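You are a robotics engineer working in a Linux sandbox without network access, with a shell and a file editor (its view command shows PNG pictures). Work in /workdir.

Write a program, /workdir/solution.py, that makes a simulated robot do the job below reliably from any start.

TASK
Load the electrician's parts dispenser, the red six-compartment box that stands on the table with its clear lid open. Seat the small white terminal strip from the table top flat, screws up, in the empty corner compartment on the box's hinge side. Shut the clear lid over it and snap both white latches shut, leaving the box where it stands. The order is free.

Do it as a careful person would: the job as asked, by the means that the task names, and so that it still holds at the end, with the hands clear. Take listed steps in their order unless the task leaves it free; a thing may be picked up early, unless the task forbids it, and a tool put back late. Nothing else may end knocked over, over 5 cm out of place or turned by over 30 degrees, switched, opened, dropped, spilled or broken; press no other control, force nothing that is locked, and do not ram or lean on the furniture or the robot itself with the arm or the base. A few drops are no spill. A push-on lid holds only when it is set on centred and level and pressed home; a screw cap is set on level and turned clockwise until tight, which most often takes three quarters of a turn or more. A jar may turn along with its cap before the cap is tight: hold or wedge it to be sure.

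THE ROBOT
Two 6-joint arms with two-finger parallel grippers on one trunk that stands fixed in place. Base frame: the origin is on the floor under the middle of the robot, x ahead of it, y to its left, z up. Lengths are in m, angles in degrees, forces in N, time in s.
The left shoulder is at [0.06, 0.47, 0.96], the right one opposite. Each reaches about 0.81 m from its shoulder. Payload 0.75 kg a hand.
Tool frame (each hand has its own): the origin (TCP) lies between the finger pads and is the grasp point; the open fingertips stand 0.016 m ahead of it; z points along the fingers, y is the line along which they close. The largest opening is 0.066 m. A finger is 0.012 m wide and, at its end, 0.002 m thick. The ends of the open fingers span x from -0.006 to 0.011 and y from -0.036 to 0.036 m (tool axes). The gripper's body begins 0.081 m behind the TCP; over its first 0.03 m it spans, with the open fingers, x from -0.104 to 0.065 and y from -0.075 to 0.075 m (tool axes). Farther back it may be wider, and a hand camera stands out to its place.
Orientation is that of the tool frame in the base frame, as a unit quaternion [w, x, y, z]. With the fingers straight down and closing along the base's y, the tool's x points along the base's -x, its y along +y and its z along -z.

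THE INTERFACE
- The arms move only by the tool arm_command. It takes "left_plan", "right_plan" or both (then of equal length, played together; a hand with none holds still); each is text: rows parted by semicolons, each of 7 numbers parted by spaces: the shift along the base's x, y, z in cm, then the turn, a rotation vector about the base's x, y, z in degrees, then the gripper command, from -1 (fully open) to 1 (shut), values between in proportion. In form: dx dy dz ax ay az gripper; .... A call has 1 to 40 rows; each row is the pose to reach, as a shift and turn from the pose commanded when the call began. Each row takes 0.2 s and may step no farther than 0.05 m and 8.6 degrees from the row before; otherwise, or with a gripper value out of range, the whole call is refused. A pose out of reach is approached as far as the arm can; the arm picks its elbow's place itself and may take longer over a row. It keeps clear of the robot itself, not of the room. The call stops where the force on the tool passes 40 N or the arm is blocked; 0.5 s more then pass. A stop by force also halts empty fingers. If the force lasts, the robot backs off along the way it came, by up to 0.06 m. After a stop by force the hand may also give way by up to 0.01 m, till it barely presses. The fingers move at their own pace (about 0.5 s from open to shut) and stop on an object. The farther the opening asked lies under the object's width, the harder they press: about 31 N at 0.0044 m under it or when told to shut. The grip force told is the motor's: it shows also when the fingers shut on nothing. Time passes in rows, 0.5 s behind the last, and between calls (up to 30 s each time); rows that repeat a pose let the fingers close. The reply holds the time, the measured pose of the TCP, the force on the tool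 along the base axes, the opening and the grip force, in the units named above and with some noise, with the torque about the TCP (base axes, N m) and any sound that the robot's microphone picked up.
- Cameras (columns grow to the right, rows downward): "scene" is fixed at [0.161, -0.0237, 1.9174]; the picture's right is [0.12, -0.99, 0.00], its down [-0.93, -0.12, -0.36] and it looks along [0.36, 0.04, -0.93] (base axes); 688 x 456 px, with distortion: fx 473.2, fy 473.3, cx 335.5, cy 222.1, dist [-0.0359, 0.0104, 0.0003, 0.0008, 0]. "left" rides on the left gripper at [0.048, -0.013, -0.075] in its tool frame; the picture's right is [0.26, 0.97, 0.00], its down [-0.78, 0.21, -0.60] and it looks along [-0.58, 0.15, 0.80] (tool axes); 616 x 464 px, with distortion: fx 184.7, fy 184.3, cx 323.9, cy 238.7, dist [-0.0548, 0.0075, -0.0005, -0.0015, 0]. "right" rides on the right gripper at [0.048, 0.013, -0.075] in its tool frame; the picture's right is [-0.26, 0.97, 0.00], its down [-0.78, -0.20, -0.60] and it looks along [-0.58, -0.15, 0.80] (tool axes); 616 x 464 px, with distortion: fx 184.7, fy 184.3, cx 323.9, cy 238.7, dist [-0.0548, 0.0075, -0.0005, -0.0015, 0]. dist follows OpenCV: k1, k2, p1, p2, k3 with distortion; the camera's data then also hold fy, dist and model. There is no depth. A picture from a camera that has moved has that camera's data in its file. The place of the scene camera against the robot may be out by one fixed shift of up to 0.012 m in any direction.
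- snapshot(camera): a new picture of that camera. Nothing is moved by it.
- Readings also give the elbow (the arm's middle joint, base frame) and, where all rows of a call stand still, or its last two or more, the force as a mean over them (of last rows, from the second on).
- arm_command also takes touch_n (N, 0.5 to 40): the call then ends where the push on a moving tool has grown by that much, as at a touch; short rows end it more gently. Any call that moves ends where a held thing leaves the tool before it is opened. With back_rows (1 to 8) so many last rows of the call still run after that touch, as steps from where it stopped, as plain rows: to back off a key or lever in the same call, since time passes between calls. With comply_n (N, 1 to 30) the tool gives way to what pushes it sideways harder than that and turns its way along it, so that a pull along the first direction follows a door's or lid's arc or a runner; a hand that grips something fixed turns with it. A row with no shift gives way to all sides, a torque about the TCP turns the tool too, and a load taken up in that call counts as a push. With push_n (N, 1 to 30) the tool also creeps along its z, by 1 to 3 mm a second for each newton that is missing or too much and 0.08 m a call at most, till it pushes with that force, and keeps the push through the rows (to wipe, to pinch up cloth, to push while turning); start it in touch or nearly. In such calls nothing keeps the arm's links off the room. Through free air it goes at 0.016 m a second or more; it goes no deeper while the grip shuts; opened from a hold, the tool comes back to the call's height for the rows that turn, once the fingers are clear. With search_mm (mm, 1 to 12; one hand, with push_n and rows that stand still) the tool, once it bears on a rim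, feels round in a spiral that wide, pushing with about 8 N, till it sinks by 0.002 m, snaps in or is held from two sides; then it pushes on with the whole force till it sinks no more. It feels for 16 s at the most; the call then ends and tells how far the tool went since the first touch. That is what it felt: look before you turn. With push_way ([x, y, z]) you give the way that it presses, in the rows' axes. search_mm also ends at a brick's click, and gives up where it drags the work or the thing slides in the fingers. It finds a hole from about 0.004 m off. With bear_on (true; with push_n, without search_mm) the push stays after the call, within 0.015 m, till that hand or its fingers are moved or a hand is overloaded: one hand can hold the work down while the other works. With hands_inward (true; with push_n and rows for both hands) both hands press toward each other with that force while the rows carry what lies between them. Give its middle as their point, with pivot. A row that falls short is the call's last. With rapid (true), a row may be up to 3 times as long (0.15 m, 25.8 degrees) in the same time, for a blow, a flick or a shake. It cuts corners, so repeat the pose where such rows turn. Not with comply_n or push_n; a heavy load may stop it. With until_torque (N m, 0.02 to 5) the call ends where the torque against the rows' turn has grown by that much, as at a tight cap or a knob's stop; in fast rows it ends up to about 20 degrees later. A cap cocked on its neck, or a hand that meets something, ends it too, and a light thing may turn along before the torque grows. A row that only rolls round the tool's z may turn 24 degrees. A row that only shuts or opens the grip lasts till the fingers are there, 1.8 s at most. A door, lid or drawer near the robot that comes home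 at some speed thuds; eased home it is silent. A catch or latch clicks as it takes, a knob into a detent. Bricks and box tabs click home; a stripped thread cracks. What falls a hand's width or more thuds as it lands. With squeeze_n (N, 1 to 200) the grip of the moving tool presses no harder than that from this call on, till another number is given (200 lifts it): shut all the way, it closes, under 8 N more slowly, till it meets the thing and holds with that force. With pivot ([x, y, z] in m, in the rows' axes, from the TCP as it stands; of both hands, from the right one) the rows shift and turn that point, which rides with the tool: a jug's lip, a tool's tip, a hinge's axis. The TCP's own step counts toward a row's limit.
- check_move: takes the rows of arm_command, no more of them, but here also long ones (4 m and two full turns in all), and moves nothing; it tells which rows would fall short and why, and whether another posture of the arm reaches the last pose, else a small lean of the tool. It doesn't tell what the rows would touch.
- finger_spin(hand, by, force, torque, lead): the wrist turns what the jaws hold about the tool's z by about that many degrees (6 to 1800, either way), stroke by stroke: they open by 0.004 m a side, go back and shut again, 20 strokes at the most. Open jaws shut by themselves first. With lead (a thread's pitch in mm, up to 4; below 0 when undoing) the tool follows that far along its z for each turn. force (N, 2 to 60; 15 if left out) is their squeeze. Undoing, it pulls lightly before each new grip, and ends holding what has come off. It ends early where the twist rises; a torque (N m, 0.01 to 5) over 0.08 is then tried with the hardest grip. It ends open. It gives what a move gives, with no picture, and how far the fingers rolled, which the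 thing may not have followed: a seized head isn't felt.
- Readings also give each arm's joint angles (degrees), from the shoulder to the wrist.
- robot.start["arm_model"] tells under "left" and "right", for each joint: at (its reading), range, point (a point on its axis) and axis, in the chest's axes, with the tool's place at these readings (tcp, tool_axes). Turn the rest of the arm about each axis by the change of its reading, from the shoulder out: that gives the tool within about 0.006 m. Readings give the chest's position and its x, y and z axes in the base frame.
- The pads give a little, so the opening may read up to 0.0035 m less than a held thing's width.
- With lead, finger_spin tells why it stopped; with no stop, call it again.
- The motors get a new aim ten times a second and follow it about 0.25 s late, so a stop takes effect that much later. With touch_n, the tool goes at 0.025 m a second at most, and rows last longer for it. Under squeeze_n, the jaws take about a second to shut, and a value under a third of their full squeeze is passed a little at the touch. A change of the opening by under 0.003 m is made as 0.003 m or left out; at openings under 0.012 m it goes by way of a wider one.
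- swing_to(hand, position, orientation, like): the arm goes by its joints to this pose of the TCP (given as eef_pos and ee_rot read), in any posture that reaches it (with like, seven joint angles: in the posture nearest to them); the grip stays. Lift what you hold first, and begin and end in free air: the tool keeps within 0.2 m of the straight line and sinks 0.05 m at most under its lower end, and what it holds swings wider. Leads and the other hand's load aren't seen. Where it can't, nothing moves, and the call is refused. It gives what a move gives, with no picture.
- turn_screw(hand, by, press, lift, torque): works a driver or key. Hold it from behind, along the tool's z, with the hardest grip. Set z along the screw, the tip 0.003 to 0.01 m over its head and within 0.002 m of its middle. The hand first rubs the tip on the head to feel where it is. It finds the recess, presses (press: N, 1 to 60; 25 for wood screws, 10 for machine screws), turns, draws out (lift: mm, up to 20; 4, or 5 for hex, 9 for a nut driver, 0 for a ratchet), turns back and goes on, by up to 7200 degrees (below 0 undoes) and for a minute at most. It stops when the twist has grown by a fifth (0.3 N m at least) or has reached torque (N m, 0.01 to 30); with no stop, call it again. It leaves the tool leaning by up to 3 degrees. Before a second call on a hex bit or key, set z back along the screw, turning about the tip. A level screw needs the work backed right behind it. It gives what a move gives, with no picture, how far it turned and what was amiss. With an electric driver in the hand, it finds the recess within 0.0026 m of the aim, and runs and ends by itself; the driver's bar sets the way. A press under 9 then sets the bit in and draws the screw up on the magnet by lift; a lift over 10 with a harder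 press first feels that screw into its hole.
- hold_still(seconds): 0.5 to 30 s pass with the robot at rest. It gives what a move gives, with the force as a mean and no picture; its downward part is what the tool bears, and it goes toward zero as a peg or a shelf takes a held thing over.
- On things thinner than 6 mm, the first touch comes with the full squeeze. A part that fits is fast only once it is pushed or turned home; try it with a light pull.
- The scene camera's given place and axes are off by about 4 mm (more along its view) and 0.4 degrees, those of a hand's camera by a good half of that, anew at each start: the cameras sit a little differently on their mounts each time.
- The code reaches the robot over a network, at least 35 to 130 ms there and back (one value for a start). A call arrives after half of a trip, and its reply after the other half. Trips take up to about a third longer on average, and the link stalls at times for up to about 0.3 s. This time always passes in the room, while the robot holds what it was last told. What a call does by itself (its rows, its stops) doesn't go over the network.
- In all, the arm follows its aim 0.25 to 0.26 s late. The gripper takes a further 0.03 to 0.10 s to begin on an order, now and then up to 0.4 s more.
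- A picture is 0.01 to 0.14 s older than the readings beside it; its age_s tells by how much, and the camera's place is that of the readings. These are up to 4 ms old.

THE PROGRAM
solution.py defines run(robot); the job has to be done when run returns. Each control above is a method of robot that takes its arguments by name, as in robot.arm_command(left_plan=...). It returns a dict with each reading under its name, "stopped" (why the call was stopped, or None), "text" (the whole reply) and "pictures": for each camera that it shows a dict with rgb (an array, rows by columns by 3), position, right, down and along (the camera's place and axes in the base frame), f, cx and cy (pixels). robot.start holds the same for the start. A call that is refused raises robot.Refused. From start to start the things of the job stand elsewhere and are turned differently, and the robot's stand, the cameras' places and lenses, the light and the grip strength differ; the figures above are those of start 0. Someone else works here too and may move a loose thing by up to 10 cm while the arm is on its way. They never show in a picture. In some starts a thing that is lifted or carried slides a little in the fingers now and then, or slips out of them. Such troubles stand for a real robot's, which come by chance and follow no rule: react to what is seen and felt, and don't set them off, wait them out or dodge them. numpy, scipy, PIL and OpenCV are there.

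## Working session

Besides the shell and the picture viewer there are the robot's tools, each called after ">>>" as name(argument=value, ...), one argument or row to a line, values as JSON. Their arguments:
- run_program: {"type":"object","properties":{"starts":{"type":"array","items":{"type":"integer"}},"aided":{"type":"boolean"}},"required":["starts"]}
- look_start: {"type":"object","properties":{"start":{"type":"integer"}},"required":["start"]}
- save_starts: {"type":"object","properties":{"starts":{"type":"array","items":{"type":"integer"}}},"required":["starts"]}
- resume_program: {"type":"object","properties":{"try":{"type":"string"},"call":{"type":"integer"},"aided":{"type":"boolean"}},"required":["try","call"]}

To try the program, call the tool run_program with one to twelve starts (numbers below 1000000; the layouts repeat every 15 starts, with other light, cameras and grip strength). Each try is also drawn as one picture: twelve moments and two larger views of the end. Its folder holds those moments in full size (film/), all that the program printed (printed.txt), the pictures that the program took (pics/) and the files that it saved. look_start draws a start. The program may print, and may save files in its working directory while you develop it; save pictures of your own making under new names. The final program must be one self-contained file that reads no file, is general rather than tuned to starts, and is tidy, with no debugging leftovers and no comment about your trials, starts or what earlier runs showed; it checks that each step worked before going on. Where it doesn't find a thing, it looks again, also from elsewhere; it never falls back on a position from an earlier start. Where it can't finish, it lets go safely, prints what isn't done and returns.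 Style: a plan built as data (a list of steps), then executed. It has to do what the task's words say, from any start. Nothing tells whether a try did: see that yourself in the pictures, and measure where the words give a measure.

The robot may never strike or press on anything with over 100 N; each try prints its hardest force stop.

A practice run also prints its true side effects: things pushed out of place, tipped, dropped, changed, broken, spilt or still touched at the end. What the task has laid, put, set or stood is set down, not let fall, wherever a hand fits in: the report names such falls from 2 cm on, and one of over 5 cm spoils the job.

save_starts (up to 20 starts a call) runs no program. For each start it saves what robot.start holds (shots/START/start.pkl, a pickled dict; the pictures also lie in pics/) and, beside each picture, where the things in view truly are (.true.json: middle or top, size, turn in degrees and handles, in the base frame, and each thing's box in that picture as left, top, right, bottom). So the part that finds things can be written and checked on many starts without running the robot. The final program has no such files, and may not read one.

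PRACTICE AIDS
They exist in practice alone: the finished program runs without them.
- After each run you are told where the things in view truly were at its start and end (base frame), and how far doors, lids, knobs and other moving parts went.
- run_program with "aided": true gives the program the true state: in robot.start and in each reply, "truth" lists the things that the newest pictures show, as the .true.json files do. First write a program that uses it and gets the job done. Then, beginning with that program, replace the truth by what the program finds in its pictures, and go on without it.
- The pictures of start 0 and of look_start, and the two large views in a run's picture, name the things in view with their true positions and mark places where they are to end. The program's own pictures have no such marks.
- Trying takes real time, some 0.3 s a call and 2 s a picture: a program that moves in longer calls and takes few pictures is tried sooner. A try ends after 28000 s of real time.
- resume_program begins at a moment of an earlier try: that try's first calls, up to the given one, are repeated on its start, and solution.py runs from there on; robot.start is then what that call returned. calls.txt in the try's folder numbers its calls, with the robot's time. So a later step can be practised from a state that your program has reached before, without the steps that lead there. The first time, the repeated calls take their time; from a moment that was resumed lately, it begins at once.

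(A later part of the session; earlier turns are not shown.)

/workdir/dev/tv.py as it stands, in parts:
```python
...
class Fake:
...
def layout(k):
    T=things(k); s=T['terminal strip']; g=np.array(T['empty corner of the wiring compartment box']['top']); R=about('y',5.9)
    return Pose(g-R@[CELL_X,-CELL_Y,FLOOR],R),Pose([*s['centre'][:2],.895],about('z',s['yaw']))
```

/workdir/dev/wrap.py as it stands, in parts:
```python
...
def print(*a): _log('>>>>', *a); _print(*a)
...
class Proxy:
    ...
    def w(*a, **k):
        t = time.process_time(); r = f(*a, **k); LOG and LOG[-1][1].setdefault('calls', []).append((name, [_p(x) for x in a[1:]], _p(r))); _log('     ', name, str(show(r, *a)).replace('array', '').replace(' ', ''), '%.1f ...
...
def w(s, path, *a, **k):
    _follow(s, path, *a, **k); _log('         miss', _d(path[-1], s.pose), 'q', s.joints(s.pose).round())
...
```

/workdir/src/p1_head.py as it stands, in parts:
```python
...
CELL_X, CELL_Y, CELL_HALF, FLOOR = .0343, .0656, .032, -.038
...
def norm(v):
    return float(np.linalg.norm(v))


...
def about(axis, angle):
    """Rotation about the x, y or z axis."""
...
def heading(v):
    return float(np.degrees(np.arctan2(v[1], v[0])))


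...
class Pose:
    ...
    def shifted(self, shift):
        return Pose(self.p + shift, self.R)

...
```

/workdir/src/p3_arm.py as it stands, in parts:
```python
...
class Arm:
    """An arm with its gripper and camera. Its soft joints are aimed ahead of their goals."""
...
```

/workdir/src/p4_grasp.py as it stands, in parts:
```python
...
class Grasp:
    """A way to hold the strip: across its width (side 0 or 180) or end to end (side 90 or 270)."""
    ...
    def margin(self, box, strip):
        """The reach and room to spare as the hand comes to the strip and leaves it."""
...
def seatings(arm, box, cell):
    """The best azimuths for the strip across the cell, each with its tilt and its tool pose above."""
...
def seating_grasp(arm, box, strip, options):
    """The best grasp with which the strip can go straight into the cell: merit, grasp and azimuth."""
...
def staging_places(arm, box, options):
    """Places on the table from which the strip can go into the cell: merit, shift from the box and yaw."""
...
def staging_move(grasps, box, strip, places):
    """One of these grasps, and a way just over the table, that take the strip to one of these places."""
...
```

View /workdir/runs/027_start117/film.png

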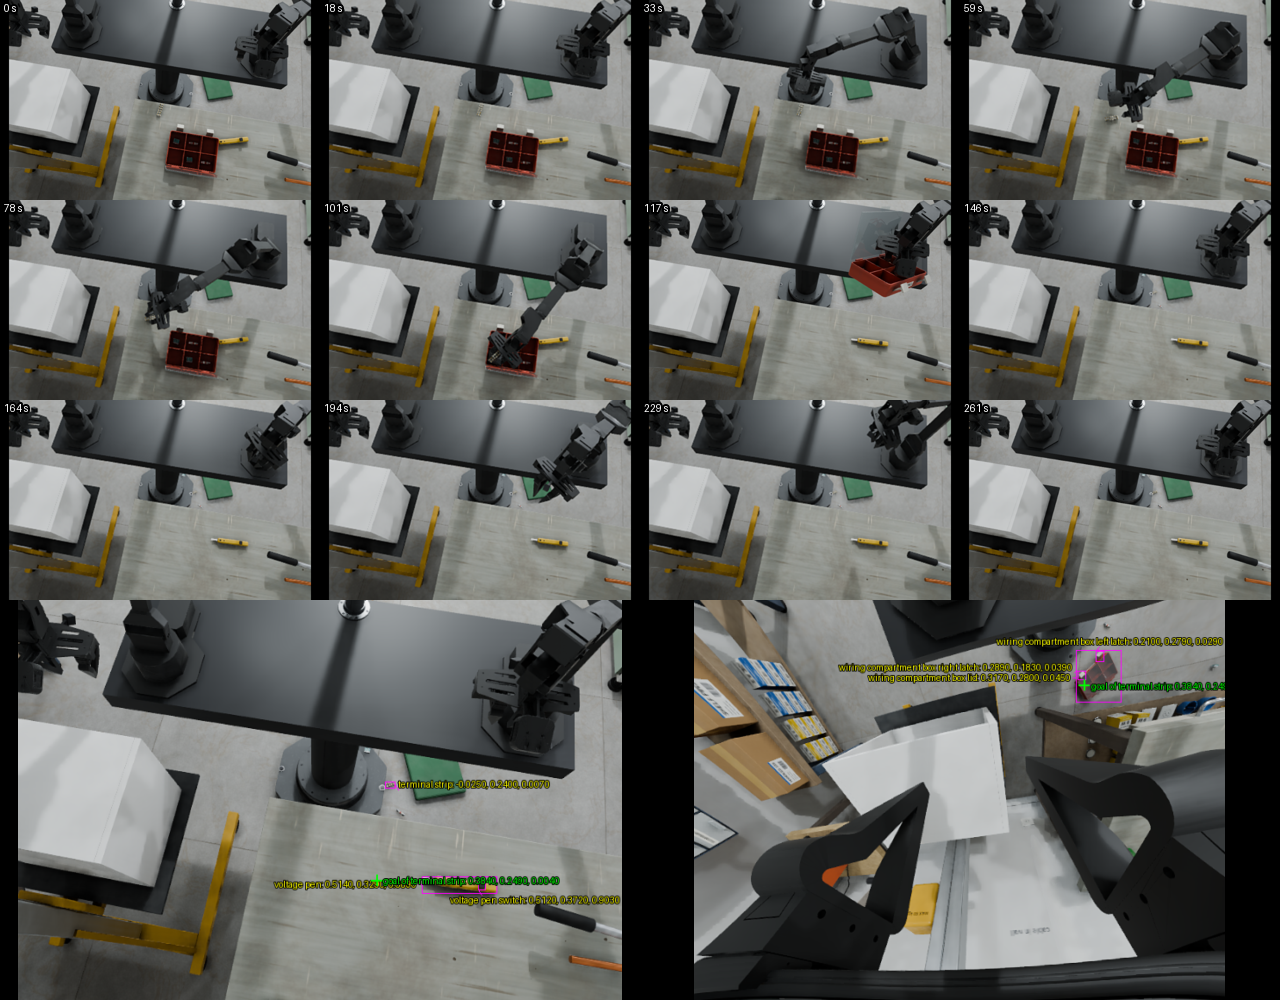

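```bash
cd /workdir; cat > dev/rel.py <<'E'
import re,glob,sys,numpy as np
num=lambda s:np.array([float(x) for x in s.split()])
for f in sorted(sum((glob.glob('/workdir/runs/%03d_start*/trace.txt'%int(a)) for a in sys.argv[1:]),[])):
    B=R=S=None; H=[]
    for l in open(f):
        if not l[0].isdigit(): continue
        m=re.search(r'box \[([^\]]*)\] \[([^\]]*)\].*inbox \[([^\]]*)\] y(\S+) t(\d+)',l)
        if m: B,R,S=num(m[1]),num(m[2]),np.r_[num(m[3]),int(m[5])]
        H.append((l.split()[1],B,R,S,float(re.search(r' w (\S+)',l)[1])))
    for i,h in enumerate(H):
        if ('seat' in h[0] or 'let_go' in h[0]) and h[0].endswith('release>grip'):
            a=H[i-1]; z=[k for k in H[i+1:] if 'look_over' in k[0] or 'park' in k[0]][0]; first=[k for k in H[:i] if 'carry' in k[0]][-1]
            print(f.split('/')[3],'at',a[3].astype(int),'w',h[4],'pressed',((a[1]-first[1])*1e3).round().astype(int),(a[2]-first[2]).round(1),'opened',((h[1]-a[1])*1e3).round().astype(int),(h[2]-a[2]).round(1),'after',((z[1]-first[1])*1e3).round().astype(int),z[3].astype(int))
E
python3 dev/rel.py 23 24 26 27 | sed 's/  */ /g; s/\[ /[/g'
```

```text
023_start0 at [33 -70 -22 6] w 0.0233 pressed [0 -1 -1] [0.4 -1.8 0.5] opened [0 1 -1] [-0.4 0.6 0. ] after [0 2 0] [33 -70 -31 6]
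023_start11 at [36 -69 -27 6] w 0.0226 pressed [-2 -3 -2] [2.8 -5.3 0.9] opened [1 2 1] [-1. 2.1 0.1] after [0 -1 -1] [35 -70 -30 6]
023_start12 at [33 -69 -25 8] w 0.0238 pressed [-1 1 -1] [-0. -0.8 0.5] opened [1 1 0] [0.9 -0.8 -0.5] after [-2 4 0] [34 -70 -30 6]
023_start9 at [36 -71 -16 4] w 0.0248 pressed [2 1 -1] [-0.1 -0.4 1.4] opened [0 -1 1] [0. 0.4 0. ] after [2 1 0] [36 -71 -30 6]
024_start100 at [35 -66 -18 8] w 0.0248 pressed [0 0 -1] [0. -0.4 0. ] opened [2 3 0] [0.1 0. -0.5] after [0 6 -1] [35 -71 -30 5]
024_start101 at [35 -69 -26 6] w 0.025 pressed [-4 0 -2] [2.3 -4.3 0.5] opened [4 0 1] [-2.3 3.9 -0.5] after [-1 2 -1] [34 -70 -30 6]
024_start102 at [36 -68 -23 11] w 0.0248 pressed [-1 1 -1] [-0. -0.4 0.5] opened [0 0 0] [0.4 -0.2 0. ] after [0 2 0] [36 -68 -30 6]
024_start103 at [34 -71 -24 9] w 0.0217 pressed [-1 2 -1] [-0. -0.4 0.5] opened [1 -1 0] [0. 0. -0.5] after [-1 3 -1] [35 -72 -30 6]
024_start104 at [36 -68 -25 5] w 0.0209 pressed [0 -1 -1] [0.4 -1. 0.5] opened [1 3 0] [-0.5 0.2 0.9] after [0 3 0] [36 -69 -30 6]
024_start105 at [33 -68 -17 10] w 0.0248 pressed [1 -2 -1] [1.4 -2.2 0. ] opened [0 -1 0] [-1.4 1.8 -0.5] after [2 -1 0] [34 -68 -30 6]
024_start106 at [38 -67 -24 8] w 0.0248 pressed [-1 1 -1] [-0. -0.4 0.5] opened [2 2 0] [0.5 -0.2 -0.9] after [0 4 -1] [37 -69 -30 5]
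024_start107 at [37 -71 -20 5] w 0.0219 pressed [-1 2 -1] [0. -0.4 0. ] opened [0 1 0] [0. 0. -0.5] after [-2 6 0] [36 -71 -30 6]
024_start13 at [35 -66 -24 6] w 0.0249 pressed [1 0 0] [0. 0. 0.] opened [2 -1 -1] [0. -0.4 0.4] after [2 -1 -1] [36 -65 -30 6]
024_start14 at [36 -69 -25 7] w 0.021 pressed [-1 1 -1] [-0. -0.8 0.5] opened [1 1 0] [0. 0.4 0. ] after [-3 3 -1] [36 -70 -30 6]
026_start109 at [35 -72 -24 4] w 0.0225 pressed [0 2 -1] [-0. -0.4 0.9] opened [0 -2 0] [0. 0. -1.4] after [0 0 -1] [36 -70 -30 6]
026_start110 at [36 -71 -27 3] w 0.0199 pressed [-2 0 -1] [0.4 -1.8 0.5] opened [1 1 -1] [-0.4 0.6 0.4] after [-4 3 0] [36 -72 -30 6]
026_start112 at [34 -70 -21 8] w 0.0224 pressed [0 1 -1] [-0. -0.8 0.5] opened [0 0 -1] [0. -0.4 0. ] after [-1 3 -1] [34 -70 -30 6]
027_start111 at [35 -69 -28 3] w 0.0174 pressed [0 0 -1] [0. -0.4 0. ] opened [1 1 0] [0. -0.4 0. ] after [-1 4 0] [35 -70 -30 6]
027_start113 at [33 -70 -16 9] w 0.0249 pressed [-1 1 -1] [-0. -0.4 0.5] opened [0 0 0] [0. 0. 0.] after [-1 1 -1] [35 -70 -30 6]
027_start114 at [35 -70 -25 5] w 0.0229 pressed [0 1 -1] [-0. -0.8 0.5] opened [2 1 1] [-0.5 1. -0.1] after [0 3 -1] [35 -70 -30 6]
027_start115 at [36 -68 -20 3] w 0.0246 pressed [-1 2 -1] [-0. -0.4 0.5] opened [2 3 0] [0. 0. 0.] after [-1 8 -1] [35 -71 -30 6]
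027_start116 at [35 -69 -26 7] w 0.0225 pressed [-1 -1 -1] [1.4 -3. 0.5] opened [1 1 0] [-1. 2.4 0. ] after [0 2 -1] [36 -70 -30 6]
027_start117 at [35 -70 -23 10] w 0.0233 pressed [-1 -1 -1] [1.4 -2.2 0.5] opened [-7 -2 0] [-0.7 1. 4.6] after [-59 49 107] [35 -70 -31 6]
027_start118 at [33 -71 -24 6] w 0.0192 pressed [-1 2 -1] [-0. -0.4 0.5] opened [0 1 0] [0. -0.4 0. ] after [-3 5 -1] [35 -71 -30 6]
027_start120 at [34 -68 -20 10] w 0.0248 pressed [-2 -3 -2] [2.8 -5.3 0. ] opened [0 -1 0] [-1. 1.3 0. ] after [0 -2 0] [35 -67 -30 6]
027_start121 at [38 -68 -25 7] w 0.0234 pressed [0 0 -1] [0. -0.8 0. ] opened [0 2 0] [0.4 -0.2 0.5] after [0 4 0] [38 -70 -30 6]
027_start122 at [35 -71 -21 3] w 0.0226 pressed [-1 2 -1] [-0. -0.4 0.5] opened [2 0 0] [0. 0. -1.] after [0 5 -1] [35 -72 -30 6]
027_start123 at [36 -70 -25 3] w 0.0198 pressed [-1 3 -1] [0. -0.4 0. ] opened [1 0 0] [0. 0. 0.] after [-4 5 0] [37 -70 -30 6]
```

```bash
cd /workdir; cat > dev/moved.py <<'E'
import re,glob,sys,numpy as np
num=lambda s:np.array([float(x) for x in s.split()])
for f in sorted(glob.glob('/workdir/runs/0[23]*_start*/trace.txt')):
    P=None; held=False
    for l in open(f):
        if not l[0].isdigit(): continue
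        m=re.search(r'strip \[([^\]]*)\] inbox \[([^\]]*)\] y(\S+) t(\d+)',l); w=l.split()[1]
        if m:
            N=(num(m[1]),num(m[2]),float(m[3]))
            if P and re.search('take>follow|hover|swing',w) and np.linalg.norm(N[0]-P[0])>.012 and abs(N[0][2]-P[0][2])<.004: print(f.split('/')[3],l.split()[0],w[-22:],l.split()[2],P[1][:2],P[2],'->',N[1][:2],N[2],'%.0f'%(np.linalg.norm(N[0]-P[0])*1e3))
            P=N
E
python3 dev/moved.py; grep -B14 -m1 "Could not pick" runs/027_start119/trace.txt | sed 's/  */ /g' | cut -c1-220 | grep -v miss | tail -7
```

```text
021_start3 26 tage_strip>take>follow r [  23. -144.] 39.0 -> [ -36. -137.] 37.0 60
021_start3 28 tage_strip>take>follow r [ -36. -137.] 37.0 -> [ -53. -135.] 36.0 17
021_start6 26 tage_strip>take>follow r [-160. -156.] 119.0 -> [-133. -172.] 119.0 31
021_start6 28 tage_strip>take>follow r [-133. -172.] 119.0 -> [ -79. -206.] 118.0 64
021_start6 30 tage_strip>take>follow r [ -79. -206.] 118.0 -> [ -60. -214.] 118.0 21
023_start11 22 hift_strip>take>follow r [ -33. -214.] 152.0 -> [ -84. -142.] 150.0 88
024_start102 46 hift_strip>take>follow l [-156. -159.] 173.0 -> [-113. -215.] 172.0 71
024_start104 22 hift_strip>take>follow r [  24. -160.] -113.0 -> [  13. -220.] -112.0 61
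024_start107 22 hift_strip>take>follow r [ -74. -260.] -127.0 -> [ -33. -230.] -128.0 52
025_start109 88 pick_strip>take>follow l [-116. -185.] 141.0 -> [ -53. -233.] 141.0 79
027_start116 28 hift_strip>take>follow r [ -33. -214.] 152.0 -> [  25. -197.] 152.0 61
027_start117 84 ands>park>travel>swing l [ 38. -71.] 148.0 -> [ 38. -71.] 7.0 44
027_start117 99 overviews>travel>swing l [ 38. -71.] 7.0 -> [ 37. -71.] 142.0 35
027_start119 53 pick_strip>take>follow l [-119. -150.] -77.0 -> [-94. -91.] -75.0 64
027_start121 22 hift_strip>take>follow r [-130. -224.] -106.0 -> [ -99. -218.] -108.0 32
027_start122 54 pick_strip>take>follow l [-107. -157.] 156.0 -> [ -41. -218.] 156.0 90
51 pick_strip>take>follow l 80.3 [0.4087 0.0735 0.9516] w 0.04 0.1 Fz -0.8 | box [0.536 0.223 0.929] [0. 5.9 0. ] ang 91.9,45.5,45.3 strip [0.412 0.073 0.888] inbox [-119. -150. -53.] y-77.0 t0
 track_box None 0.2s
 track_strip (([3.9,9.5,-1.,-0.8,-3.,0.6]),np.int64(12),'inbox',([-115.1,-144.7,-56.1])) 0.5s
53 pick_strip>take>follow l 82.4 [0.4118 0.0752 0.9246] w 0.04 0.2 Fz 6.4 | box [0.536 0.223 0.929] [0. 5.9 0. ] ang 91.9,45.5,45.3 strip [0.437 0.132 0.887] inbox [-94. -91. -52.] y-75.0 t0
 track_box None 0.1s
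 track_strip None 0.3s
>>>> Could not pick up the strip: the strip has moved.
```

```bash
cd /workdir/dev; cat > t36.py <<'E'
from tv import *
import tv, multiprocessing as mp, collections
cell=np.array([CELL_X,-CELL_Y-.0015,0]); PL={}
def setup(k):
    if k not in PL:
        r=Fake(k); L,R=Arm(r,'left'),Arm(r,'right'); box,strip=layout(k); op=seatings(L,box,cell); PL[k]=L,R,box,strip,op,list(staging_places(L,box,op))
    return PL[k]
def sample_strip(i):
    rng=np.random.default_rng(i); k=i%15; L,R,box,strip,op,pl=setup(k)
    if rng.random()<.4:
        m,shift,yaw=max(pl,key=lambda p:p[0]+rng.normal(0,.002)); strip=Pose([*(box.p+shift)[:2],.895],about('z',yaw))
    while True:
        s=strip.shifted(rng.uniform(.03,.1)*about('z',rng.uniform(0,360))[:,0])
        pts=(s@[[x,y,0] for x in np.linspace(-.03,.03,7) for y in (-.009,.009)]-box.p)[:,:2]
        gap=np.linalg.norm(np.maximum(abs(pts+[.003,0])-[.07,.1],0),axis=1).min()
        if gap>.01: return k,s,gap
def one(i):
    k,strip,gap=sample_strip(i); L,R,box,_,op,pl=setup(k); t=time.time()
    info=(k,((strip.p-box.p)[:2]*1e3).round().astype(int).tolist(),round(heading(strip.R[:,0]))%180,round(gap*1e3))
    if seating_grasp(L,box,strip,op)[0]>.004: return 'direct',info
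    return plan(L,R,box,strip,pl),info
def plan(L,R,box,strip,pl):
    grasps = [Grasp(arm, side, tilt) for arm in (R,L) for side in (0, 180, 90, 270) for tilt in range(-35, 46, 5)]
    try: g,w=staging_move(grasps,box,strip,pl)
    except Trouble: return 'none(%d)'%sum(g.margin(box,strip)>.002 for g in grasps)
    return 'end' if g.side%180 else 'across'
if __name__=='__main__':
    R=mp.Pool(2).map(one,range(int(sys.argv[1])),chunksize=10)
    print(collections.Counter(r[0].split('(')[0] for r in R))
    for r in R:
        if r[0].startswith('none'): print(*r)
E
time OMP_NUM_THREADS=1 python3 t36.py 450
```

```text
Counter({'across': 293, 'direct': 96, 'end': 48, 'none': 13})
none(0) (14, [85, -103], 67, 10)
none(3) (7, [-126, -4], 139, 24)
none(0) (8, [61, -131], 1, 22)
none(0) (7, [-41, -146], 100, 15)
none(0) (10, [126, -125], 18, 38)
none(0) (14, [113, -185], 67, 73)
none(0) (8, [64, -129], 1, 20)
none(0) (8, [96, -135], 1, 27)
none(0) (12, [-22, -147], 114, 16)
none(0) (14, [76, -152], 67, 24)
none(0) (14, [78, -171], 67, 42)
none(0) (10, [132, -98], 18, 33)
none(0) (14, [62, -166], 67, 35)
real	1m45.236s
user	3m25.374s
sys	0m0.498s
```

```bash
cd /workdir; ls; wc -l src/*; cat src/p1_head.py; cat dev/build.sh; cat dev/ed.py
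```

```text
crop.py
dev
mont.py
pics
runs
shots
solution.py
src
start0
summ.py
  134 src/p1_head.py
  388 src/p2_vision.py
  182 src/p3_arm.py
  144 src/p4_grasp.py
  422 src/p5_job.py
 1270 total
"""Load the parts dispenser: seat the terminal strip, shut the lid and snap both latches.

The scene camera tells roughly where things are. Every contact is then aimed with a hand
camera, from the posture in which it is made, because the arms' readings are only approximate.
Lengths are in m, angles in degrees, forces in N.
"""
import itertools
from collections import namedtuple
from contextlib import suppress

import cv2
import numpy as np
from scipy.ndimage import gaussian_filter, map_coordinates
from scipy.optimize import least_squares
from scipy.spatial.transform import Rotation

# The box. Origin in the middle of the rim, x toward the hinge, z up.
BOX_X, BOX_Y, BOX_HEIGHT = .07, .1, .04
WALL, DIVIDER, DIVIDER_Y = .0027, .0013, .0326
CELL_X, CELL_Y, CELL_HALF, FLOOR = .0343, .0656, .032, -.038
HINGE, LID_LENGTH = np.array([.071, 0, .0015]), .145
LATCH_X, LATCH_Y, LATCH_Z, LATCH_LENGTH = -.0705, .062, -.018, .027

# The strip. Origin in the middle of its screw heads, x along it, z up.
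STRIP_LENGTH, STRIP_WIDTH, STRIP_HEIGHT = .06, .018, .015
PITCH = .01
SCREWS = PITCH * np.array([[i - 2.5, j - .5, 0] for i in range(6) for j in range(2)])

# The gripper, in the tool frame.
FULL_OPENING = .066
TIP = np.array([.0024, 0, .016])
TIP_CORNER = np.array([-.0022, 0, .016])

UP = np.array([0., 0., 1.])


class Trouble(Exception):
    """A step did not work; it may be tried again."""


class Stopped(Trouble):
    """The robot ended a move early. Near full stretch the joints' friction alone can bring that about."""


# ---------------------------------------------------------------- geometry

def norm(v):
    return float(np.linalg.norm(v))


def unit(v):
    return np.asarray(v, float) / norm(v)


def turn(vector):
    return Rotation.from_rotvec(np.radians(vector)).as_matrix()


def turn_of(R):
    return np.degrees(Rotation.from_matrix(R).as_rotvec())


def about(axis, angle):
    """Rotation about the x, y or z axis."""
    i, j = {'x': (1, 2), 'y': (2, 0), 'z': (0, 1)}[axis]
    R = np.eye(3)
    R[i, i] = R[j, j] = np.cos(np.radians(angle))
    R[j, i] = np.sin(np.radians(angle))
    R[i, j] = -R[j, i]
    return R


def heading(v):
    return float(np.degrees(np.arctan2(v[1], v[0])))


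def wrap(angle):
    return (angle + 180) % 360 - 180


def angle_between(a, b):
    return float(np.degrees(np.arccos(np.clip(unit(a) @ unit(b), -1, 1))))


def corner(a, b, c):
    """The angle of a triangle between its sides a and b."""
    return float(np.degrees(np.arccos(np.clip((a * a + b * b - c * c) / (2 * a * b), -1, 1))))


def leaning(azimuth, tilt):
    """Tool orientation with the fingertips leaning toward an azimuth and the camera ahead."""
    return about('z', azimuth) @ about('y', -tilt) @ about('x', 180)


class Pose:
    def __init__(self, p=(0, 0, 0), R=np.eye(3)):
        self.p, self.R = np.array(p, float), R

    def __matmul__(self, other):
        if isinstance(other, Pose):
            return Pose(self @ other.p, self.R @ other.R)
        return self.p + np.asarray(other, float) @ self.R.T

    def inverse(self):
        return Pose(-self.p @ self.R, self.R.T)

    def shifted(self, shift):
        return Pose(self.p + shift, self.R)

    def backed(self, distance):
        return self.shifted(-distance * self.R[:, 2])

    def nudged(self, change):
        return Pose(self.p + change[:3], turn(change[3:]) @ self.R)

    def change_to(self, other):
        return np.r_[other.p - self.p, turn_of(other.R @ self.R.T)]

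    def steps_to(self, other, step, turn_step):
        change = self.change_to(other)
        count = int(max(norm(change[:3]) / step, norm(change[3:]) / turn_step)) + 1
        return [self.nudged(change * k / count) for k in range(1, count + 1)]


def route(corners, step):
    """Poses in short steps along straight ways through some poses."""
    return corners[:1] + [pose for a, b in zip(corners, corners[1:]) for pose in a.steps_to(b, step, 5)]


def tool_at(point, R, part=TIP):
    """The tool pose that brings a part of the gripper to a point."""
    return Pose(point - R @ part, R)


#!/bin/bash
cat /workdir/src/p*.py > /workdir/solution.py
[ "$1" = final ] || cat /workdir/dev/wrap.py "$@" >> /workdir/solution.py
python3 -c "import ast;ast.parse(open('/workdir/solution.py').read())"
def sub(f,a,b):
    f='/workdir/src/'+[n for n in __import__('os').listdir('/workdir/src') if n.startswith(f)][0]
    s=open(f).read(); assert s.count(a)==1,(f,s.count(a),a); open(f,'w').write(s.replace(a,b))
def between(f,a,b,new):
    f='/workdir/src/'+[n for n in __import__('os').listdir('/workdir/src') if n.startswith(f)][0]
    s=open(f).read(); i=s.index(a); j=s.index(b,i); open(f,'w').write(s[:i]+new+s[j:])
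```

```bash
cd /workdir; cat src/p3_arm.py; cat src/p4_grasp.py
```

```text
# ---------------------------------------------------------------- the arms

UPPER_ARM, FOREARM, HAND, ELBOW_OFFSET = .3059, .3, .1997, 11.31
JOINT_RANGE = np.array([[-170, -100, 2, -174.5, 6, -174.5], [170, 68, 160, 174.5, 125, 174.5]])
SPARE_A_DEGREE = .0015
FOLDED, LOOKOUT = [-15, 85, 0, 110], [10, 55, 0, 90, 170]
STIFFNESS = np.array([4, 4, 4, 1, 1.5, 1])  # N m a degree
DEAD_BAND = np.array([.05, .12, .12, .1, .12, .2])


class Arm:
    """An arm with its gripper and camera. Its soft joints are aimed ahead of their goals."""

    def __init__(self, robot, side):
        self.robot, self.side = robot, side
        self.mirror = np.array([-1, 1, 1, -1, 1, -1]) if side == 'left' else np.ones(6)
        self.shoulder = np.array([.06, -.47 * self.mirror[0], .96])
        self.heard = ''
        self.read(robot.start)
        self.home, self.opening = self.pose, FULL_OPENING
        self.aim, self.load, self.trim = self.joints(self.pose), np.zeros(6), np.zeros((2, 6))
        self.camera = self.pose.inverse() @ View(robot.start['pictures'][side]).camera
        self.mount = np.zeros(3)

    def read(self, reply):
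        rotation = Rotation.from_quat(np.roll(reply[self.side + '_ee_rot'], -1))
        self.pose = Pose(reply[self.side + '_eef_pos'], rotation.as_matrix())
        self.width = reply[self.side + '_gripper_width']
        self.heard += str(reply.get('heard') or '')

    def place(self, joints):
        """The tool pose at these joint angles."""
        base, shoulder, elbow, roll, bend, spin = joints * self.mirror
        upper = about('z', base) @ about('y', shoulder + ELBOW_OFFSET)
        fore = about('z', base) @ about('y', shoulder + elbow)
        R = fore @ about('z', roll) @ about('y', bend) @ about('z', spin)
        return Pose(self.shoulder + UPPER_ARM * upper[:, 2] + FOREARM * fore[:, 2] + HAND * R[:, 2], R)

    def joints(self, pose):
        """The joint angles for a tool pose, with the elbow up."""
        wrist = pose @ (-HAND * UP) - self.shoulder
        base, slope, span = heading(wrist), angle_between(wrist, UP), norm(wrist)
        upper = slope - corner(UPPER_ARM, span, FOREARM)
        fore = slope + corner(FOREARM, span, UPPER_ARM)
        R = (about('z', base) @ about('y', fore)).T @ pose.R
        return self.mirror * [base, upper - ELBOW_OFFSET, fore - upper + ELBOW_OFFSET,
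                              heading(R[:, 2]), angle_between(R[:, 2], UP), heading([-R[2, 0], R[2, 1]])]

    def slack(self, pose):
        """How much farther the arm could stretch."""
        return UPPER_ARM + FOREARM - .001 - norm(pose @ (-HAND * UP) - self.shoulder)

    def spare(self, poses):
        """The reach that is left over as the arm goes through poses; below 0 if it cannot."""
        slack = min(map(self.slack, poses))
        if slack < -.005:
            return slack
        joints = np.array([self.joints(pose) for pose in poses])
        if (abs(np.diff(joints, axis=0)) > 120).any():
            return -1.
        return min(slack, SPARE_A_DEGREE * np.minimum(joints - JOINT_RANGE[0], JOINT_RANGE[1] - joints).min())

    def lead(self, joints, way):
        """How far each joint's aim has to lie from its goal, for sag and for friction."""
        radius = norm((self.place(joints).p - self.shoulder)[:2])
        sag = np.array([0, -.3 - 1.85 * radius, -.55, 0, 0, 0])
        friction = np.array([.18, .35 + 1.3 * radius, .45, .17, .3, .3])
        return sag + way * friction + (way < 0) * self.trim[0] + (way > 0) * self.trim[1]

    def pressing(self, joints, force):
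        """The further change of aim that makes the tool press down with a force."""
        heights = np.array([self.place(joints + change).p[2] for change in .01 * np.eye(6)])
        return -force * (heights - self.place(joints).p[2]) / np.radians(.01) / STIFFNESS

    def follow(self, path, opening=None, step=.02, press=0, rest=0, free=True):
        """Go through poses. With free, nothing is touched, so what is missed trims the lead."""
        poses = route([self.pose, *path], step)
        if self.spare(poses) < -.005:
            raise Trouble('a pose is out of reach')
        self.opening = self.opening if opening is None else opening
        aim, passed, way = self.aim - self.load, self.joints(self.pose), np.zeros(6)
        self.load, rows = self.pressing(passed, press), [self.place(self.aim)]
        for goal in map(self.joints, poses[1:]):
            moves = abs(goal - passed) > DEAD_BAND
            way, passed = np.where(moves, np.sign(goal - passed), way), np.where(moves, goal, passed)
            aim = np.clip(np.where(way != 0, goal + self.lead(goal, way), aim), *JOINT_RANGE)
            rows += rows[-1].steps_to(self.place(aim + self.load), step + .012, 8)
        self.play(rows + rows[-1:] * rest)
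        if free and self.slack(self.pose) > .012:
            miss = .6 * np.clip(goal - self.joints(self.pose), -.6, .6)
            self.trim = np.clip(self.trim + miss * [way < 0, way > 0], -1, 1)

    def play(self, rows):
        """Send rows of poses; the first is the pose that is commanded now."""
        grip = 1 - 2 * self.opening / FULL_OPENING
        for first in range(0, len(rows) - 1, 40):
            start, *part = rows[first:first + 41]
            changes = (start.change_to(row) * [100, 100, 100, 1, 1, 1] for row in part)
            plan = ';'.join(' '.join(f'{value:.3f}' for value in (*change, grip)) for change in changes)
            reply = self.robot.arm_command(**{self.side + '_plan': plan})
            self.read(reply)
            if reply['stopped']:
                joints = self.joints(self.pose)
                self.aim, self.load = joints + self.lead(joints, np.zeros(6)), np.zeros(6)
                raise Stopped(f'the {self.side} arm was stopped: {reply["stopped"]}')
            self.aim = self.joints(part[-1])

    def grip(self, opening):
        self.opening = opening
        self.play([self.place(self.aim)] * 5)

    def swing(self, joints):
        aim = joints + self.lead(joints, np.zeros(6))
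        pose = self.place(aim)
        reply = self.robot.swing_to(hand=self.side, position=pose.p.tolist(), like=np.insert(aim, 2, 0).tolist(),
                                    orientation=np.roll(Rotation.from_matrix(pose.R).as_quat(), 1).tolist())
        self.read(reply)
        self.aim, self.load = aim, np.zeros(6)
        if reply['stopped']:
            raise Stopped(f'the {self.side} arm was stopped: {reply["stopped"]}')

    def folded(self, pose):
        joints = self.joints(pose)
        return np.array([joints[0], *FOLDED, joints[5]])

    def travel(self, pose):
        """Go to a far pose by way of the folded posture, high and near the robot."""
        if self.spare([pose]) < 0:
            raise Trouble('a pose is out of reach')
        for joints in (self.folded(self.pose), self.folded(pose), self.joints(pose)):
            if abs(joints - self.joints(self.pose)).max() > 5:
                self.swing(joints)

    def go(self, pose, opening=None):
        """Go to a pose in free air, straight if it is near."""
        if abs(self.joints(pose) - self.joints(self.pose)).max() > 30:
            self.travel(pose)
        self.follow([pose], opening)

    def withdraw(self, pose):
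        """Go away from the work to a pose, setting off anew where the move is stopped."""
        for _ in range(3):
            with suppress(Stopped):
                return self.follow([pose], step=.008, free=False)
        raise Trouble(f'the {self.side} arm cannot withdraw')

    def park(self, back=0.):
        """Take the hand out of the way, first backing it out along its fingers."""
        if norm(self.pose.p - self.home.p) > .03:
            for pose in (self.pose.backed(back), self.pose.backed(back / 2)):
                if back and self.spare([pose]) > 0:
                    self.withdraw(pose)
                    break
            self.travel(self.home)

    def lower(self, poses, lag):
        """Go down through poses till something makes the hand lag this far behind."""
        for pose in poses:
            if pose.p[2] < self.pose.p[2]:
                with suppress(Stopped):
                    self.follow([pose], free=False)
            if self.pose.p[2] - pose.p[2] > lag:
                return

    def look(self):
        view = View(self.robot.snapshot(camera=self.side)['pictures'][self.side])
        self.pose = view.camera @ self.camera.inverse()
        view.camera = view.camera.shifted(self.pose.R @ self.mount)
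        return view

    def calibrate(self):
        """Measure how the camera sits, turning the hand till the open fingers show against something light."""
        for bend, spin in ((0, 0), (30, 0), (15, 70), (15, -70), (50, 0), (30, 140), (30, -140)):
            if bend:
                self.swing(self.folded(self.home) * [1, 1, 1, 1, 1, 0] + [0, 0, 0, 0, -bend, spin])
            change = measure_mount(self.look(), self.pose)
            if change is not None:
                self.mount = self.mount + change
                return
        raise Trouble(f'the {self.side} camera does not show the fingers clearly')


# ---------------------------------------------------------------- choosing grasps

HOVER, GRASP_HEIGHT, GRASP_AHEAD, NOSE_UP = .1, .004, .018, 11
GRASP_OPENING, AMPLE, ENTRY = .04, .02, .014
STRIP_LEVEL = -.034  # the screw heads on the table, from the middle of the rim
STRIP_MIDDLE = np.array([0, 0, -STRIP_HEIGHT / 2])
STRIP_CORNERS = np.array(list(itertools.product((-.03, 0, .03), (-.009, .009), (-STRIP_HEIGHT, 0))))
BOX_BLOCKS = np.array([[[-BOX_X, -BOX_Y, -.05], [.075, BOX_Y, 0]],
                       [[-.098, -.076, -.03], [-BOX_X, .076, .006]],
                       [[.066, -BOX_Y, 0], [.08, BOX_Y, LID_LENGTH]]])


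def gripper_hull(opening):
    """Points on the fingers, their rail and the cameras, in the tool frame."""
    points = []
    for s in (-1, 1):
        for depth in np.arange(0, .076, .015):
            y = s * (opening / 2 + min(.003 + .4 * depth, .027))
            points += [[TIP[0] + k * min(.0046 + .35 * depth, .028), y, TIP[2] - depth] for k in (-1, 1)]
        points += itertools.product((-.018, .018), (s * .05, s * .075), (-.075, -.098))
        points += [[x, s * .021, z] for x, z in ((.066, -.082), (.05, -.066), (-.05, -.095),
                                                 (-.08, -.096), (-.104, -.102), (-.107, -.13))]
    return np.array(points)


def clearance(box, poses, points):
    """How near to the box and its open lid some points come as they ride through poses."""
    local = box.inverse() @ np.concatenate([pose @ points for pose in poses])
    outside = np.maximum(np.maximum(BOX_BLOCKS[:, :1] - local, local - BOX_BLOCKS[:, 1:]), 0)
    return np.linalg.norm(outside, axis=2).min()


class Grasp:
    """A way to hold the strip: across its width (side 0 or 180) or end to end (side 90 or 270)."""

    def __init__(self, arm, side, tilt, ahead=0.):
        self.arm, self.side, self.tilt = arm, side, tilt
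        self.opening, self.width = (FULL_OPENING, STRIP_LENGTH) if side % 180 else (GRASP_OPENING, STRIP_WIDTH)
        height = GRASP_HEIGHT - STRIP_HEIGHT + .0046 * abs(np.sin(np.radians(tilt)))
        self.tool = Pose(R=about('z', side)) @ tool_at([ahead, 0, height], leaning(0, tilt))
        self.hull = gripper_hull(self.opening)
        # Leaning back, the camera sees the screws at a shallow angle; end to end, the fingers have little play.
        self.awkwardness = .0002 * max(tilt, -2.5 * tilt) + .015 * (self.width > STRIP_WIDTH)

    def margin(self, box, strip):
        """The reach and room to spare as the hand comes to the strip and leaves it."""
        poses = [(strip @ self.tool).backed(k * HOVER) for k in (0, .3, .6, 1)]
        spare = self.arm.spare(poses)
        if spare < 0:
            return spare
        low, high = self.arm.joints(poses[-1]), self.arm.folded(poses[-1])
        poses += [self.arm.place(low + k * (high - low)) for k in (.12, .24, .36)]
        return min(spare, clearance(box, poses, self.hull) - .003, AMPLE)

    def carrying_margin(self, box, way):
        """The reach and room to spare as the hand takes the strip along a way."""
        strips = route(way, .02)
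        tools = [strip @ self.tool for strip in strips]
        return min(self.arm.spare(tools), clearance(box, tools, self.hull) - .003,
                   clearance(box, strips, STRIP_CORNERS) - .002)


def over_cell(arm, box, point, middle, azimuth, slack):
    """The steepest tool pose, clear of the lid and with this slack, that holds the strip's middle at a point."""
    hull, steep, flat, found = gripper_hull(STRIP_WIDTH), 31, 52, None
    while flat - steep > .01:
        tilt = (steep + flat) / 2
        tool = tool_at(point, leaning(azimuth, tilt), middle)
        if (tool @ hull)[:, 0].max() < HINGE[0] - .004 and arm.slack(box @ tool) > slack:
            flat, found = tilt, box @ tool
        else:
            steep = tilt
    return found


def cell_entry(arm, box, cell, middle, azimuth):
    """Tool poses down in the cell and over it, between which the elbow stays as it is; or None."""
    low = over_cell(arm, box, cell - .022 * UP, middle, azimuth, .005)
    high = low and over_cell(arm, box, cell + ENTRY * UP, middle, azimuth, arm.slack(low))
    return high and (low, high)


def carrying_way(start, above):
    """Tool poses from a grasp to over the cell, so high that even a dangling strip clears the box."""
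    end = above.backed(.066)
    return [start.backed(.035), start.backed((start.p[2] - end.p[2]) / start.R[2, 2]), end]


def seatings(arm, box, cell):
    """The best azimuths for the strip across the cell, each with its tilt and its tool pose above."""
    middle, found = Grasp(arm, 0, 36 - NOSE_UP, GRASP_AHEAD).tool.inverse() @ STRIP_MIDDLE, []
    for azimuth in range(-50, -29, 2):
        low, high = cell_entry(arm, box, cell, middle, azimuth) or (None, None)
        if low and arm.spare([high.backed(.066), high, low]) > .0025:
            tilt = angle_between(low.R[:, 2], -box.R[:, 2])
            found.append((tilt + .04 * (azimuth + 40) ** 2, azimuth, tilt, high))
    return [seating[1:] for seating in sorted(found) if seating[0] < min(found)[0] + 2.5]


def seating_grasp(arm, box, strip, options):
    """The best grasp with which the strip can go straight into the cell: merit, grasp and azimuth."""
    best = 0, None, None
    for (azimuth, tilt, above), side, change in itertools.product(options, (0, 180), (0, 3, -3, 6)):
        grasp = Grasp(arm, side, tilt - NOSE_UP + change, GRASP_AHEAD)
        tool = strip @ grasp.tool
        merit = grasp.margin(box, strip) * (1 - .03 * abs(change))
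        if merit > best[0] and abs(wrap(heading(tool.R[:, 0]) - heading(above.R[:, 0]))) < 75:
            lifting = grasp.carrying_margin(box, [strip, strip.shifted(-HOVER * tool.R[:, 2])])
            if lifting > .004 and arm.spare(route(carrying_way(tool, above), .03)) > 0:
                best = merit, grasp, azimuth
    return best


def staging_places(arm, box, options):
    """Places on the table from which the strip can go into the cell: merit, shift from the box and yaw."""
    for x, y, offset in itertools.product((-.07, -.095, -.12), (-.16, -.185, -.21, -.23), (-30, -18, 18, 30)):
        shift = about('z', heading(box.R[:, 0])) @ [x, y, STRIP_LEVEL]
        yaw = heading(box.p + shift - arm.shoulder) + offset
        merit = seating_grasp(arm, box, Pose(box.p + shift, about('z', yaw)), options)[0]
        if merit > .006:
            yield merit - .03 * np.hypot(x, y), shift, yaw


def staging_move(grasps, box, strip, places):
    """One of these grasps, and a way just over the table, that take the strip to one of these places."""
    moves = []
    for grasp, margin in [(grasp, grasp.margin(box, strip)) for grasp in grasps]:
        for (merit, shift, yaw), flip in itertools.product(places if margin > 0 else [], (0, 180)):
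            end = Pose([*(box.p + shift)[:2], strip.p[2]], about('z', yaw + flip - heading(strip.R[:, 0])) @ strip.R)
            spare = min(grasp.arm.spare([end @ grasp.tool]), AMPLE)
            if spare > .003:
                moves.append((merit + 2 * margin + spare - grasp.awkwardness, grasp, end))
    for lift in (.016, .075):
        found = []
        for merit, grasp, end in sorted(moves, key=lambda move: -move[0])[:100]:
            way = [strip, strip.shifted(lift * UP), end.shifted(lift * UP), end]
            margin = min(grasp.margin(box, end), grasp.carrying_margin(box, way))
            if margin > .002:
                found.append((merit + 2 * margin, grasp, way))
        if found:
            return max(found, key=lambda move: move[0])[1:]
    raise Trouble('no way was found to take the strip to the box')
```

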